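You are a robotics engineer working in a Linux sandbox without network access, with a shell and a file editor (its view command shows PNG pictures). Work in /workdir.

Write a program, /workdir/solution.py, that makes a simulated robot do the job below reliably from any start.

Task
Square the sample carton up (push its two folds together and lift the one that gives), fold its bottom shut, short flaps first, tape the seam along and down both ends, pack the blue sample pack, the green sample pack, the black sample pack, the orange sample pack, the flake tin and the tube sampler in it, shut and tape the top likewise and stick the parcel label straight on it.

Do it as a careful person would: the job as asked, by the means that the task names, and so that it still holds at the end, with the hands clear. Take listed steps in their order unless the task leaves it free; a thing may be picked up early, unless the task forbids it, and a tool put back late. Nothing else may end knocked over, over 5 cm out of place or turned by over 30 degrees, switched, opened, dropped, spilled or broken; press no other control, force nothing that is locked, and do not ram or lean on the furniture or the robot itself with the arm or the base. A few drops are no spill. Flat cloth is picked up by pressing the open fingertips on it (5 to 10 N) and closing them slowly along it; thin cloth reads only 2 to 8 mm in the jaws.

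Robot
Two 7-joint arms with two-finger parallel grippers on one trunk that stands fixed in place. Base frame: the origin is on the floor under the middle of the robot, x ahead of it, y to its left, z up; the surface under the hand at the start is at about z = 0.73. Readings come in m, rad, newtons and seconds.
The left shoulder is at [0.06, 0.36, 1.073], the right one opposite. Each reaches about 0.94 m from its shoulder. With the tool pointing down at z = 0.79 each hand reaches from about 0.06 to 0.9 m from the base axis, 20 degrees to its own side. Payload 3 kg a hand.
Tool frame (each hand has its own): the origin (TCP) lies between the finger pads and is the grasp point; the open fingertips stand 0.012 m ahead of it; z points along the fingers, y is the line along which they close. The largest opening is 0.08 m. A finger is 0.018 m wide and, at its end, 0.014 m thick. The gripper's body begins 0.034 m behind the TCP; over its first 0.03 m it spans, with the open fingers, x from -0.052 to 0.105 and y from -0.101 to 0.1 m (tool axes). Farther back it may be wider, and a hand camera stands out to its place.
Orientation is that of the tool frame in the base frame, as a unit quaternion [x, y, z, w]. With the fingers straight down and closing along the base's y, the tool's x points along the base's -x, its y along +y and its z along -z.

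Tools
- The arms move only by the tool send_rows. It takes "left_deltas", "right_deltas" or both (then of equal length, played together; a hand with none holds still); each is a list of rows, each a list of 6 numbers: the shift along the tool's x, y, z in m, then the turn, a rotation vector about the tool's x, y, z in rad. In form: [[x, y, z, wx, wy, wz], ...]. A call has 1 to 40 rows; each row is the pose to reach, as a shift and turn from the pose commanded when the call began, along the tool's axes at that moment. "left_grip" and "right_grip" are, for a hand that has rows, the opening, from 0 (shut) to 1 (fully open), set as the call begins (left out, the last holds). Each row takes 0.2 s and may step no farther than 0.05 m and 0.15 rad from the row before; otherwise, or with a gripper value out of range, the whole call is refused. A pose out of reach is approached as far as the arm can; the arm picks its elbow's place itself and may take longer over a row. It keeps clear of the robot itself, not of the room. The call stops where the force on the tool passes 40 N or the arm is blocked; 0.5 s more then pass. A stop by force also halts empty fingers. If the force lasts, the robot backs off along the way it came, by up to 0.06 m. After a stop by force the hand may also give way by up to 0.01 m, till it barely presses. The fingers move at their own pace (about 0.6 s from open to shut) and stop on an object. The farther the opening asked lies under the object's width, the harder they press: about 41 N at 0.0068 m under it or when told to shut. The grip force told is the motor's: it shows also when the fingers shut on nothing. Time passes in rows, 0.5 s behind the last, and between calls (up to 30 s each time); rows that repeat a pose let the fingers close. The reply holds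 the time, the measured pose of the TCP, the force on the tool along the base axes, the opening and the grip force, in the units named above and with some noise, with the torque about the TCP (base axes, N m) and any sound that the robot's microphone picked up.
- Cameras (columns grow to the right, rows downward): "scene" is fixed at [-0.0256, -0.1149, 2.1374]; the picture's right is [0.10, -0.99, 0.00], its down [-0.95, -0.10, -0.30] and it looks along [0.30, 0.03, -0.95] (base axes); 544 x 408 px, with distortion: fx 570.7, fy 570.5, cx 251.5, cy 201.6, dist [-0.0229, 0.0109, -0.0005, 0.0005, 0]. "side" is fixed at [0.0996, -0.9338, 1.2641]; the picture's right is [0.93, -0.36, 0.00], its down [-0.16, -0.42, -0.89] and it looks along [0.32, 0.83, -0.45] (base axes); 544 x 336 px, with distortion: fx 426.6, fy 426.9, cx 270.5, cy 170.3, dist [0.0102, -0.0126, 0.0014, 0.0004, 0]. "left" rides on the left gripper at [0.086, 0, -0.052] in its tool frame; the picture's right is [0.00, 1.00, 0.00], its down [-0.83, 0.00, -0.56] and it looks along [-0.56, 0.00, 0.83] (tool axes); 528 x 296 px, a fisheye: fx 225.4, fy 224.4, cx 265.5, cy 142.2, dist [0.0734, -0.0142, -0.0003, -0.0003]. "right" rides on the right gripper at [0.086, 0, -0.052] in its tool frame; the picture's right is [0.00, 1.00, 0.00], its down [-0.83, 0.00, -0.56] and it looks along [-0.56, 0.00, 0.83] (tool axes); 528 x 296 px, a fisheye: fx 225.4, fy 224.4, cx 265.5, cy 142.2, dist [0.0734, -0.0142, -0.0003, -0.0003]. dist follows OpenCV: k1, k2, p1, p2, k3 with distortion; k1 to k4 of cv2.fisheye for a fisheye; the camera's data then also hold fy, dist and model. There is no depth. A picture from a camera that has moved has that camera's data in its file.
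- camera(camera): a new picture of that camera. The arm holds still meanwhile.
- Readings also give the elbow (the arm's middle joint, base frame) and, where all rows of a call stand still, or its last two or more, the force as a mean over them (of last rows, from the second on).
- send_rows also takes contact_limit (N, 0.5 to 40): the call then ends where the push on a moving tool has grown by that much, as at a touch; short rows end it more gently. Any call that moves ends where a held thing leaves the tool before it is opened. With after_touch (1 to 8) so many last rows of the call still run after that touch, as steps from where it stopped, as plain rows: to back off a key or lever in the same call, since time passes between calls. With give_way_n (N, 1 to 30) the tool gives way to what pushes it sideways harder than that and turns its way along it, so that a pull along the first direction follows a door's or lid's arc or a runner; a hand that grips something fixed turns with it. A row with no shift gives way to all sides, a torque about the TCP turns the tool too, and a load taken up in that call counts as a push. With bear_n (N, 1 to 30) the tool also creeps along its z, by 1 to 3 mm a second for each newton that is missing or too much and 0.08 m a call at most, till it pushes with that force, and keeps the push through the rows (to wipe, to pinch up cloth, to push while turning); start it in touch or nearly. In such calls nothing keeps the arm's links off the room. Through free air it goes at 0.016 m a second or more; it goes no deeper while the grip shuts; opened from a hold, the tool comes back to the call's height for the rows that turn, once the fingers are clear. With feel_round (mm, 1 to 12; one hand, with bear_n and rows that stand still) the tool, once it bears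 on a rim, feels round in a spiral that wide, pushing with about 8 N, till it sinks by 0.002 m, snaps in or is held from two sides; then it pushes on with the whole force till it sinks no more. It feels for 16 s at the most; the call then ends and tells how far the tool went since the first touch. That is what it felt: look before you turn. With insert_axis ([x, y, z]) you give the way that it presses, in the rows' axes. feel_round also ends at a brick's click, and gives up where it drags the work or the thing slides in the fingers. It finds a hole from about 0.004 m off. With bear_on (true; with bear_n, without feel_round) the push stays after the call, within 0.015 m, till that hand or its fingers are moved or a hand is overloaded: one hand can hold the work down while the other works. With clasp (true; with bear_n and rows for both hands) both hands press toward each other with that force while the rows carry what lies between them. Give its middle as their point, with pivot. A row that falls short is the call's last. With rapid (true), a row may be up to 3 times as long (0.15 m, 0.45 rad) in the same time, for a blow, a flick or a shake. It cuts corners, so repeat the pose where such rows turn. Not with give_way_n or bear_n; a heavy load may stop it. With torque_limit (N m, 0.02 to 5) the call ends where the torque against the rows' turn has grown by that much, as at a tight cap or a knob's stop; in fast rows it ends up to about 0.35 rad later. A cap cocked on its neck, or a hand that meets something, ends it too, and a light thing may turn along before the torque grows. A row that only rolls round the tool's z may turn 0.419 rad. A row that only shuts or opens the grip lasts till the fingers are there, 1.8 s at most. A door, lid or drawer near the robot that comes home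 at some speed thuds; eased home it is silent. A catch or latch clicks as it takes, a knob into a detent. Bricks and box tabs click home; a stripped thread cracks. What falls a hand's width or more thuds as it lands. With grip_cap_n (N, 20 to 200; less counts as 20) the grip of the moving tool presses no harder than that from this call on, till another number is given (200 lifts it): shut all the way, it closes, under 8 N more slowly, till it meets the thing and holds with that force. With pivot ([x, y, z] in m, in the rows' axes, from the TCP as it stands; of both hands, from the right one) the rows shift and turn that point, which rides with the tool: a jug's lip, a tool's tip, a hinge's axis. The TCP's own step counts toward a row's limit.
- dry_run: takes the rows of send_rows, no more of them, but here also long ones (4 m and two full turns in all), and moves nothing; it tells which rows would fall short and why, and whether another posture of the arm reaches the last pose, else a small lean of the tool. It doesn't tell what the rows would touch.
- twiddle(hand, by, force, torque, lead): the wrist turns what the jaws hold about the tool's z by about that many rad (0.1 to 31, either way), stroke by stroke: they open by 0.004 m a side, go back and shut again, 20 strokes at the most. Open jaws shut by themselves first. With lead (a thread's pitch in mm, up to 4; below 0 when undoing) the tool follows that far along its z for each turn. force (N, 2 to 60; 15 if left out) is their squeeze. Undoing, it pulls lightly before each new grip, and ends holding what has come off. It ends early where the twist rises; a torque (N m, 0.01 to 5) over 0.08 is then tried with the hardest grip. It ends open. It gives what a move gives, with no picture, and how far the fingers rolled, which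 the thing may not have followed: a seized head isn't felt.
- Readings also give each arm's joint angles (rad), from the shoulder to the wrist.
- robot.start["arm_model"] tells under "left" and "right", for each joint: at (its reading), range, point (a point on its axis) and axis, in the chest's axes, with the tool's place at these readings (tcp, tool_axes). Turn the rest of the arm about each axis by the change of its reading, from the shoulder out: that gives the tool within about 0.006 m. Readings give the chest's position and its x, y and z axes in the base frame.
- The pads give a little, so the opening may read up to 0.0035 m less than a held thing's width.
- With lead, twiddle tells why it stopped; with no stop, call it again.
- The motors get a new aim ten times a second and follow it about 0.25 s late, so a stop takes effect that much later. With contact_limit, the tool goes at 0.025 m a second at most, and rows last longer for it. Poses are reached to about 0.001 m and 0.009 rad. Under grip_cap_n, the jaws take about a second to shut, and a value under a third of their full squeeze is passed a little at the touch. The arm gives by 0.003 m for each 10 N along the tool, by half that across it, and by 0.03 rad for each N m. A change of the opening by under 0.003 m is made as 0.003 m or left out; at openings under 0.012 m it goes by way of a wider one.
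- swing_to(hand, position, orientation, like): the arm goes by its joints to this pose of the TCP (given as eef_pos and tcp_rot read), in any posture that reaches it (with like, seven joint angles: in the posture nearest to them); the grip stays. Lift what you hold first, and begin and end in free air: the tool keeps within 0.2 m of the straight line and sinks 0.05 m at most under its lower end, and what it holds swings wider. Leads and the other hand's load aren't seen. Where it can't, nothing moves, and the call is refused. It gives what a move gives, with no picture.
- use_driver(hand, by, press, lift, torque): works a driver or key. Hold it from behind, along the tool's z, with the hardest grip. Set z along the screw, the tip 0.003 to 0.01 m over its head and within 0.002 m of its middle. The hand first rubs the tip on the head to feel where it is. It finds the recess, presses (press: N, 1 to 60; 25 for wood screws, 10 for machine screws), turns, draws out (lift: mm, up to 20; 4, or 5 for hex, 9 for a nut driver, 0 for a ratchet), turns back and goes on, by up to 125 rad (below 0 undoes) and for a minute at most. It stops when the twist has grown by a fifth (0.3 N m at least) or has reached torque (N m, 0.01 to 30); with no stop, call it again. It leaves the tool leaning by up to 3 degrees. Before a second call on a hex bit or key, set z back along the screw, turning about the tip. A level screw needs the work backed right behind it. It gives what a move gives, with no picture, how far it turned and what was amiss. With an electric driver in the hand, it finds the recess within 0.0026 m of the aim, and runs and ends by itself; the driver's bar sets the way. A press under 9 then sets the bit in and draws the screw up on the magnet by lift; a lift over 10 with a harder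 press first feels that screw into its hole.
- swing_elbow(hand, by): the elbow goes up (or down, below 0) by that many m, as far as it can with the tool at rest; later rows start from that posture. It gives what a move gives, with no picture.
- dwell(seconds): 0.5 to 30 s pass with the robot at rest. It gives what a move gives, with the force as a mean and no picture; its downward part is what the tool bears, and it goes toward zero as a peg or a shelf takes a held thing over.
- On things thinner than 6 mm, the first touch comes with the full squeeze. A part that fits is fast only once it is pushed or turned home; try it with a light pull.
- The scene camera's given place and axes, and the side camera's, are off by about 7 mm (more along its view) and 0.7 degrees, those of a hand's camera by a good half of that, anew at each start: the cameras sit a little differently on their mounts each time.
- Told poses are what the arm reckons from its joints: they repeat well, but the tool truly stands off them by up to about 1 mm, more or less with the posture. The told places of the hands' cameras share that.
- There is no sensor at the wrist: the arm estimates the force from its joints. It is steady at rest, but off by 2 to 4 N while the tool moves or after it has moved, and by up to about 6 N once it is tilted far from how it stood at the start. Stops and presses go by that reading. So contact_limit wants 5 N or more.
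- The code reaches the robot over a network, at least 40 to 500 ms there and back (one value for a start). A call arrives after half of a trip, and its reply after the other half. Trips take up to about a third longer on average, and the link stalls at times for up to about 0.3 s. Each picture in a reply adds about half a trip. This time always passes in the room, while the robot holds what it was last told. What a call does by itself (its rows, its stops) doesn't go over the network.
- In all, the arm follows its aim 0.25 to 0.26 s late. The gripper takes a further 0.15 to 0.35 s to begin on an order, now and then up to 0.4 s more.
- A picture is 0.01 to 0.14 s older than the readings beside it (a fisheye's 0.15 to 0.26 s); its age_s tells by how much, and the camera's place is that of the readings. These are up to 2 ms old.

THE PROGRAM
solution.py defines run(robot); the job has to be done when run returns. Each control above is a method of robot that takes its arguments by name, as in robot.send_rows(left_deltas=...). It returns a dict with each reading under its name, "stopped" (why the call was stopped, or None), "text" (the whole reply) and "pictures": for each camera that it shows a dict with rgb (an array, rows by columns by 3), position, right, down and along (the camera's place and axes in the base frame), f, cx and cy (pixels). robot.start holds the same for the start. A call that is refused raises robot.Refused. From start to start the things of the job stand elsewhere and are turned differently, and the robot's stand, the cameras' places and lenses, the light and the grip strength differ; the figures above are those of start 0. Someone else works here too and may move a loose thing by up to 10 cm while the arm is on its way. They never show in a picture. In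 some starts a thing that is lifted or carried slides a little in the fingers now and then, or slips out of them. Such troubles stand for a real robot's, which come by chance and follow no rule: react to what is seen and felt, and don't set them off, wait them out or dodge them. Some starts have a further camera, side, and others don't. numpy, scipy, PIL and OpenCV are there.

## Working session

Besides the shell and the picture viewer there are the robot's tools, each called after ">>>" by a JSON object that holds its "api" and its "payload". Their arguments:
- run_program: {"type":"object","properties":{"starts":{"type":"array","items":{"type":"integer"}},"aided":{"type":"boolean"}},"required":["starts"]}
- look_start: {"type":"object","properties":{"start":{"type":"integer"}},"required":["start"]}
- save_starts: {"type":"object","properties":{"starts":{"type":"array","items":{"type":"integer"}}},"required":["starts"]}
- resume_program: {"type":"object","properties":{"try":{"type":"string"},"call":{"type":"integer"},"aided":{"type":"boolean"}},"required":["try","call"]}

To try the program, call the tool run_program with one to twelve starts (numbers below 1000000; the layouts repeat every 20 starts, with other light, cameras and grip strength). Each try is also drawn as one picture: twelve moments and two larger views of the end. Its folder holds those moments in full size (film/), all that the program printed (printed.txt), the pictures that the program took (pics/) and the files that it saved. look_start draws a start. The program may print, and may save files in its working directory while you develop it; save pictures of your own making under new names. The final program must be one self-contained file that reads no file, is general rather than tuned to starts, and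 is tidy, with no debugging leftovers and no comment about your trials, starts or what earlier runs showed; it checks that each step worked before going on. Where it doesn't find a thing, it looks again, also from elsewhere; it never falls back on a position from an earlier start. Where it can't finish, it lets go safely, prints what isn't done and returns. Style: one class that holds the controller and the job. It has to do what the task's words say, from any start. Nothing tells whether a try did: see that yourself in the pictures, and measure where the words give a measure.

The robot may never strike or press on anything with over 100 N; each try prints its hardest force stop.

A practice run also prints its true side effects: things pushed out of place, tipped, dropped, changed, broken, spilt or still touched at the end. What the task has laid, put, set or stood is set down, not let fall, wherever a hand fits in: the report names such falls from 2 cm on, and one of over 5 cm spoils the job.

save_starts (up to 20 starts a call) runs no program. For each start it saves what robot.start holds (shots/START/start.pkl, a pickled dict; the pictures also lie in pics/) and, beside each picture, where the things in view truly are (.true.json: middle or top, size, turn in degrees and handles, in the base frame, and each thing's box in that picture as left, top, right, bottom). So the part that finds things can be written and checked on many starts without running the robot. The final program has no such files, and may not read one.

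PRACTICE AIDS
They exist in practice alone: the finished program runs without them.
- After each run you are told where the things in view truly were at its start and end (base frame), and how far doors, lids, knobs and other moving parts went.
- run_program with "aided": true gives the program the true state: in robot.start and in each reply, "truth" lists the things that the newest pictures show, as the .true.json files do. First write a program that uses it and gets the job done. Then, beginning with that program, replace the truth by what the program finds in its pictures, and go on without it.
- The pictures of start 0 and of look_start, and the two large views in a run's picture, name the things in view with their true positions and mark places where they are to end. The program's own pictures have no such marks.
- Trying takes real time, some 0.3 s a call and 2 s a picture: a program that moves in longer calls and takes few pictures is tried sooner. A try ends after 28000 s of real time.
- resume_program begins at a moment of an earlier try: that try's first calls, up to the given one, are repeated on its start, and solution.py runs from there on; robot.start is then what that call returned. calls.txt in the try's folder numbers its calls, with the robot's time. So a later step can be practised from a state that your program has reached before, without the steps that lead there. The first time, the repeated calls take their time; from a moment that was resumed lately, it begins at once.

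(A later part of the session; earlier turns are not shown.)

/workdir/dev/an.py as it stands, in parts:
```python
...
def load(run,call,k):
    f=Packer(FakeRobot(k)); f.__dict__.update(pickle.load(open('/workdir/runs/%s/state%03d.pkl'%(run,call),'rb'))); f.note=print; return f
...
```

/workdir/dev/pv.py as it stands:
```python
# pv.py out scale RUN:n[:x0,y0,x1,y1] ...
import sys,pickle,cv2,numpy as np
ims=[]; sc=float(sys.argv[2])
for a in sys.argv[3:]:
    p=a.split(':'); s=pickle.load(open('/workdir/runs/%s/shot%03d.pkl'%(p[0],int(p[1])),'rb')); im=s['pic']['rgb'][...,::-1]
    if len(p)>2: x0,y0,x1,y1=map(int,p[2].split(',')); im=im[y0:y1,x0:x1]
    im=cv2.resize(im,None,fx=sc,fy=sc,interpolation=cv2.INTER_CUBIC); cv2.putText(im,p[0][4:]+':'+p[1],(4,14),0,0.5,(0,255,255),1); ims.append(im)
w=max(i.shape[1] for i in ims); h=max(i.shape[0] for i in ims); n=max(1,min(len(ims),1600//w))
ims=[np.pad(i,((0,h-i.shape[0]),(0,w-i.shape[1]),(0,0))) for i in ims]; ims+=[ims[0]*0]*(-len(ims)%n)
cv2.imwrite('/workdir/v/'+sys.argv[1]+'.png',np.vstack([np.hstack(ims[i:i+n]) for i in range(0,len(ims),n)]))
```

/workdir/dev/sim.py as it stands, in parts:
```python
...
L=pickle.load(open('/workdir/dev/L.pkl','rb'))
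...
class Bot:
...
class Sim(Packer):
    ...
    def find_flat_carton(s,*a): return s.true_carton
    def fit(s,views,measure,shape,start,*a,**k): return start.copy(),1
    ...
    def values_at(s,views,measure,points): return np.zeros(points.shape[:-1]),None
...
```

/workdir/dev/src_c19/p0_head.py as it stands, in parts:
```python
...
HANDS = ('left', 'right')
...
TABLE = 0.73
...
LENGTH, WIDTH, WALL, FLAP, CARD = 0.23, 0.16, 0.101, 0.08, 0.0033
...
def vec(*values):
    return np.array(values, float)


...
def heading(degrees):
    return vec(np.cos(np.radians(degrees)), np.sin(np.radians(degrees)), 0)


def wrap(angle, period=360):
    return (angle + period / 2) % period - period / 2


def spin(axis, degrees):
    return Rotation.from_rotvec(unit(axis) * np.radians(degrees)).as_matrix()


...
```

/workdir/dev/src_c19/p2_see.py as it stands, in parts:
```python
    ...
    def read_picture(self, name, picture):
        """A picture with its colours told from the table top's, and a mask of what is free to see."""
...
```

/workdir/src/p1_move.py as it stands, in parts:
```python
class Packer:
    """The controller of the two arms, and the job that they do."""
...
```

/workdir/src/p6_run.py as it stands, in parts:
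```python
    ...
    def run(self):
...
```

```bash
cd /workdir; head -20 runs/083_start47/log.txt | cut -c1-220; ls runs/083_start47/shot00*; python3 dev/pv.py g 1.0 083_start47:2 083_start47:3 083_start47:5 083_start47:6 083_start47:8 083_start47:9; grep -h "^flat" runs/08[0-3]*/log.txt | sed 's/{.*//' 
```

```text
==== 0 finding the things
#1 3s glide<approach<survey  l p[0.4703 0.22   1.2296] F[-1.  -0.7  1.9] o0.0802 r p[ 0.4701 -0.22    1.2304] F[ 0.9 -0.9  0.7] o0.0802 
      T c=[0.489,0.108,0.732],-92.0,0 in=[0.445,0.109,0.813] label=[0.508,-0.407,0.805],-93.0,0
#2 3s picture<survey left 
#3 3s picture<survey right 
rank (120,) [0.8732 1.     0.5883 0.5474]
#4 6s glide<approach<begin  l p[0.4386 0.3667 0.927 ] F[-0.8 -1.1  0.9] o0.0802 r p[ 0.4362 -0.3173  0.9271] F[-0.6  0.6  2.6] o0.0802 
      T fB=0 lB=0 lT=0 lw=2
#5 6s picture<look<survey left 
#6 6s picture<look<survey right 
      T rB=0
rank (98,) [1. 1.]
#7 8s glide<approach<begin  l p[0.4595 0.1723 1.0252] F[-1.3 -0.5  1.8] o0.0802 r p[ 0.4597 -0.123   1.0258] F[1.4 0.5 1.2] o0.0802 
      T bB=0
#8 8s picture<look<survey left 
#9 8s picture<look<survey right 
flat [ 0.4813 -0.0412 88.304   1.9991] 0.64 {'left': array([ 0.0046, -0.0025, -0.0097,  0.0083,  0.0079, -0.0012]), 'right': array([-0.0007, -0.0051,  0.0084, -0.0225,  0.0043,  0.0007])}
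gun [ 0.4756 -0.2351  0.1753] 0.813 0.564
label [ 0.5151 -0.3976 -2.9018] 0.803 0.644
{'board': array([0.429 , 0.3592, 2.2006]), 'gun': array([ 0.4756, -0.2351,  0.1753]), 'label': array([ 0.5151, -0.3976, -2.9018]), 'leaflet': array([ 0.6606,  0.0037, -1.5043])}
runs/083_start47/shot002.pkl
runs/083_start47/shot003.pkl
runs/083_start47/shot005.pkl
runs/083_start47/shot006.pkl
runs/083_start47/shot008.pkl
runs/083_start47/shot009.pkl
flat [  0.3803   0.0004 -91.0083   2.0002] 0.839 
flat [  0.4466   0.0029 -92.9952   2.0007] 0.921 
flat [  0.3791   0.0006 -90.1211   2.0005] 0.877 
flat [  0.4926   0.0318 -90.6377   2.0006] 0.915 
flat [   0.5182   -0.1251 -182.1222    2.0001] 0.86 
flat [  0.3948  -0.0486 -84.0906   2.0005] 0.95 
flat [  0.628    0.0437 -90.6378   2.0003] 0.859 
flat [  0.5016   0.0916 -89.7019   2.0003] 0.88 
flat [  0.4766   0.1185 -84.9144   2.0003] 0.946 
flat [  0.6106   0.0456 -71.0808   1.9999] 0.913 
flat [  0.5801   0.0991 -90.094    2.0005] 0.888 
flat [  0.3934  -0.0014 -78.0925   2.0006] 0.909 
flat [  0.3807   0.0002 -90.9393   2.0003] 0.831 
flat [  0.4468   0.0025 -92.9659   2.0007] 0.915 
flat [  0.38     0.0002 -90.1218   2.0004] 0.871 
flat [  0.4931   0.0325 -90.6672   2.0005] 0.921 
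flat [   0.5186   -0.1248 -182.1194    2.0001] 0.838 
flat [  0.3943  -0.0486 -84.0669   2.0005] 0.947 
flat [  0.4614  -0.0412 -85.9667   2.0002] 0.926 
flat [  0.4867   0.1099 -92.1268   2.0004] 0.945 
flat [  0.5012   0.0915 -89.6377   2.0004] 0.875 
flat [   0.5059    0.0514 -102.9555    2.0006] 0.927 
flat [  0.4764   0.1185 -84.9333   2.0002] 0.943 
flat [  0.58     0.099  -90.0718   2.0006] 0.891 
flat [  0.3798  -0.0006 -90.9345   2.0002] 0.845 
flat [  0.4466   0.0031 -92.9467   2.0007] 0.92 
flat [  0.3798   0.0004 -90.1174   2.0005] 0.893 
flat [   0.5181   -0.125  -182.0883    2.0001] 0.844 
flat [  0.3946  -0.0482 -84.1066   2.0006] 0.952 
flat [  0.46    -0.0406 -85.9229   2.0003] 0.952 
flat [ 0.4813 -0.0412 88.304   1.9991] 0.64 
flat [  0.442    0.0947 -82.9886   2.0003] 0.931 
flat [  0.4342   0.0515 -90.087    2.0003] 0.832 
flat [  0.4918   0.1116 -89.3963   2.0005] 0.902 
flat [  0.5366   0.0442 -83.8095   2.0001] 0.916 
flat [  0.5217   0.1137 -86.2398   2.0002] 0.977 
```

View /workdir/v/g.png

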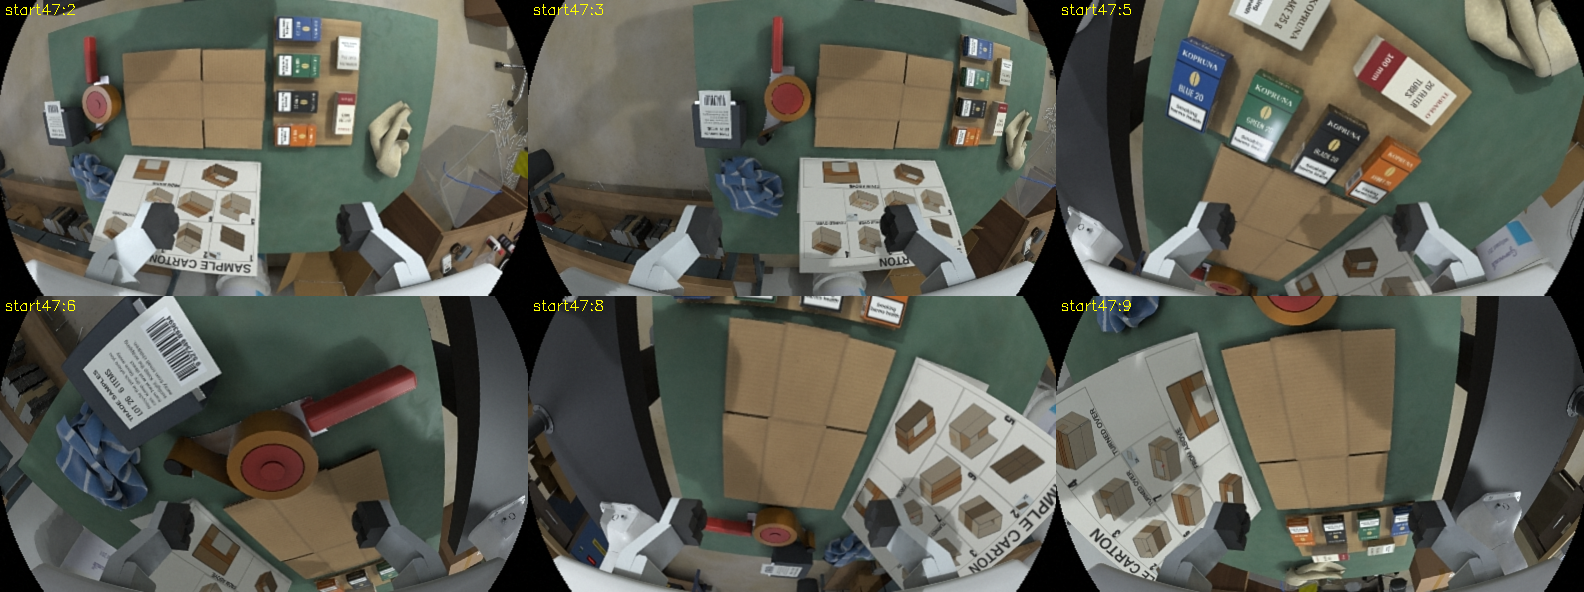

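```bash
cd /workdir; cat > /tmp/dir.py <<'EOF'
import sys,glob; sys.argv=['x']
exec(open('/workdir/dev/sim.py').read())
def job(run):
    k=int(run.split('start')[1]); f=Packer(Bot(k)); V=[]
    try: S=[pickle.load(open(f'{run}/shot{n:03d}.pkl','rb')) for n in (2,3,5,6,8,9)]
    except FileNotFoundError: return run+' skip'
    for s in S:
        f.reading.update({h+'_opening':s['opening'][h] for h in HANDS}); V.append(f.read_picture(s['name'],s['pic']))
    t=L[k%20]['carton']; g=f.find_flat_carton(V[:2],vec(0.55,-0.05),0.3); mid=vec(*g[:2],0)+heading(g[2])*WIDTH/2; tm=vec(*t[:2],0)+heading(t[2])*WIDTH/2
    out='%s guess off %s'%(run[-11:],((mid-tm)@spin(Z,t[2])*1000).round()[:2])
    for turn in (0,180):
        yaw=t[2]+wrap(g[2]-t[2],180)+turn; gg=vec(*(mid-heading(yaw)*WIDTH/2)[:2],yaw,2)
        c,share=f.fit(V[2:],f.brown,carton_shape,gg,(0.02,0.02,5,0.01),(9,6,4,3,2,2),calibrate=True)
        m=vec(*c[:2],TABLE+0.008)+heading(c[2])*WIDTH/2
        slits=np.array([[[m+spin(Z,c[2]+tt)@(al,ac,0) for ac in np.r_[-0.12:-0.06:0.005,0.06:0.12:0.005]] for al in np.arange(-0.05,-0.02,0.001)] for tt in (0,180)])
        light=f.values_at(V[-2:],lambda v:v['light'],slits)[0].mean(2)
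        out+='  %.2f %s'%(share,(light.min(1)-np.median(light,1)).round(2))
    return out
from multiprocessing import Pool
with Pool(2) as p:
    for r in p.imap(job,sorted(glob.glob('/workdir/runs/08[013]_*'))+sorted(glob.glob('/workdir/runs/07[89]_*'))): print(r,flush=True)
EOF
time python3 /tmp/dir.py
```

```text
080_start40 guess off [6. 1.]  0.84 [-0.72 -0.02]  0.60 [-0.02 -0.7 ]
080_start41 guess off [  5. -10.]  0.92 [-0.67 -0.01]  0.65 [-0.01 -0.61]
080_start42 guess off [ 7. -0.]  0.88 [-0.68 -0.01]  0.68 [-0.01 -0.67]
080_start43 guess off [ 4. -1.]  0.92 [-0.52 -0.01]  0.62 [-0.01 -0.54]
080_start44 guess off [-3.  0.]  0.86 [-0.67 -0.03]  0.81 [-0.03 -0.59]
080_start45 guess off [ 2. -2.]  0.95 [-0.58 -0.  ]  0.72 [-0.   -0.54]
080_start49 guess off [-1.  4.]  0.86 [-0.35 -0.  ]  0.67 [-0.   -0.19]
080_start50 guess off [ 6. -1.]  0.88 [-0.56 -0.02]  0.69 [-0.02 -0.31]
080_start53 guess off [ 5. -0.]  0.95 [-0.51 -0.01]  0.69 [-0.01 -0.51]
080_start57 guess off [-2. -8.]  0.91 [-0.88 -0.  ]  0.79 [-0.   -0.56]
080_start58 guess off [5. 0.]  0.89 [-0.41 -0.  ]  0.72 [-0.   -0.25]
080_start68 guess off [ 2. -1.]  0.91 [-0.63 -0.  ]  0.77 [-0.   -0.42]
081_start40 guess off [6. 1.]  0.83 [-0.77 -0.02]  0.57 [-0.02 -0.75]
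081_start41 guess off [ 10. -10.]  0.92 [-0.67 -0.01]  0.65 [-0.01 -0.61]
081_start42 guess off [ 7. -0.]  0.87 [-0.68 -0.01]  0.64 [-0.01 -0.68]
081_start43 guess off [ 4. -1.]  0.92 [-0.52 -0.01]  0.63 [-0.01 -0.52]
081_start44 guess off [-3.  0.]  0.84 [-0.64 -0.03]  0.81 [-0.03 -0.56]
081_start45 guess off [ 2. -2.]  0.95 [-0.58 -0.  ]  0.73 [-0.   -0.52]
081_start46 guess off [-3.  6.]  0.93 [-0.52 -0.  ]  0.67 [-0.   -0.51]
081_start47 guess off [ 6. -3.]  0.94 [-0.72 -0.03]  0.64 [-0.04 -0.76]
081_start50 guess off [ 6. -1.]  0.88 [-0.56 -0.02]  0.69 [-0.02 -0.29]
081_start52 guess off [ 2. -5.]  0.93 [-0.54 -0.01]  0.67 [-0.02 -0.47]
081_start53 guess off [ 5. -0.]  0.94 [-0.54 -0.01]  0.70 [-0.01 -0.54]
081_start58 guess off [0. 0.]  0.89 [-0.41 -0.  ]  0.73 [-0.   -0.23]
083_start40 guess off [ 6. -4.]  0.85 [-0.74 -0.01]  0.56 [-0.01 -0.75]
083_start41 guess off [  5. -10.]  0.92 [-0.68 -0.01]  0.64 [-0.01 -0.66]
083_start42 guess off [ 7. -0.]  0.89 [-0.72 -0.01]  0.68 [-0.01 -0.72]
083_start44 guess off [-3.  0.]  0.84 [-0.64 -0.03]  0.80 [-0.03 -0.57]
083_start45 guess off [ 2. -2.]  0.95 [-0.58 -0.01]  0.69 [-0.01 -0.54]
083_start46 guess off [-3.  6.]  0.95 [-0.53 -0.  ]  0.68 [-0.   -0.52]
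083_start47 guess off [ 4. -7.]  0.94 [-0.72 -0.04]  0.64 [-0.04 -0.73]
083_start71 guess off [ 7. -6.]  0.93 [-0.59 -0.01]  0.69 [-0.02 -0.56]
083_start74 guess off [2. 5.]  0.83 [-0.7  -0.01]  0.61 [-0.   -0.61]
083_start75 guess off [-0. -5.]  0.90 [-0.68 -0.01]  0.57 [-0.01 -0.67]
083_start76 guess off [ 4. -5.]  0.92 [-0.59 -0.03]  0.73 [-0.03 -0.35]
083_start79 guess off [ 4. -3.]  0.98 [-0.66 -0.  ]  0.78 [-0.   -0.35]
/workdir/runs/078_start0 skip
/078_start1 guess off [ 0. -5.]  0.91 [-0.69 -0.01]  0.68 [-0.01 -0.54]
078_start10 guess off [ 1. -1.]  0.93 [-0.69 -0.02]  0.69 [-0.02 -0.43]
078_start11 guess off [2. 4.]  0.91 [-0.77 -0.  ]  0.70 [-0.01 -0.62]
078_start12 guess off [-3. -5.]  0.92 [-0.53 -0.01]  0.60 [-0.01 -0.48]
078_start13 guess off [4. 5.]  0.95 [-0.74 -0.01]  0.67 [-0.01 -0.7 ]
078_start15 guess off [ 5. -0.]  0.87 [-0.63 -0.01]  0.58 [-0.01 -0.62]
078_start17 guess off [-2. -3.]  0.94 [-0.89 -0.  ]  0.78 [-0.   -0.53]
078_start18 guess off [ 5. -5.]  0.94 [-0.7 -0. ]  0.74 [-0.01 -0.31]
/078_start3 guess off [ 4. -6.]  0.92 [-0.62 -0.  ]  0.66 [-0.   -0.65]
/078_start4 guess off [-3.  0.]  0.86 [-0.6  -0.04]  0.78 [-0.04 -0.55]
/078_start9 guess off [-1.  9.]  0.87 [-0.51 -0.  ]  0.67 [-0.   -0.36]
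/workdir/runs/079_start0 skip
/079_start1 guess off [ 0. -5.]  0.89 [-0.75 -0.01]  0.65 [-0.01 -0.64]
079_start11 guess off [2. 4.]  0.91 [-0.8 -0. ]  0.69 [-0.   -0.62]
079_start13 guess off [4. 5.]  0.96 [-0.71 -0.01]  0.64 [-0.01 -0.67]
079_start15 guess off [ 5. -0.]  0.88 [-0.64 -0.01]  0.58 [-0.01 -0.62]
079_start17 guess off [-2. -3.]  0.95 [-0.87 -0.  ]  0.78 [-0.   -0.52]
079_start20 guess off [ 6. -4.]  0.83 [-0.73 -0.01]  0.61 [-0.01 -0.71]
079_start33 guess off [-0. -1.]  0.95 [-0.64 -0.01]  0.70 [-0.01 -0.65]
079_start35 guess off [ 5. -0.]  0.91 [-0.56 -0.01]  0.60 [-0.02 -0.57]
079_start37 guess off [ 2. -8.]  0.95 [-0.77 -0.  ]  0.72 [-0.  -0.5]
079_start48 guess off [ 2. -1.]  0.89 [-0.5 -0. ]  0.73 [-0.   -0.42]
079_start62 guess off [7. 5.]  0.90 [-0.53 -0.01]  0.69 [-0.01 -0.49]
real	0m23.861s
user	0m46.128s
sys	0m0.675s
```

```bash
cd /workdir; wc -l src/*; ls runs | tail -15; ps aux | grep -E "sim.py|python" | head
```

```text
   263 src/p0_head.py
   317 src/p0b_ways.py
   288 src/p1_move.py
   178 src/p2_see.py
   117 src/p3_find.py
   308 src/p4_job.py
   227 src/p4b_tape.py
   178 src/p4c_pack.py
    67 src/p6_run.py
  1943 total
081_start53
081_start58
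082_start53
083_start40
083_start41
083_start42
083_start44
083_start45
083_start46
083_start47
083_start71
083_start74
083_start75
083_start76
083_start79
agent    19905  0.0  0.0   4324  2640 ?        S    10:33   0:00 grep -E sim.py|python
```

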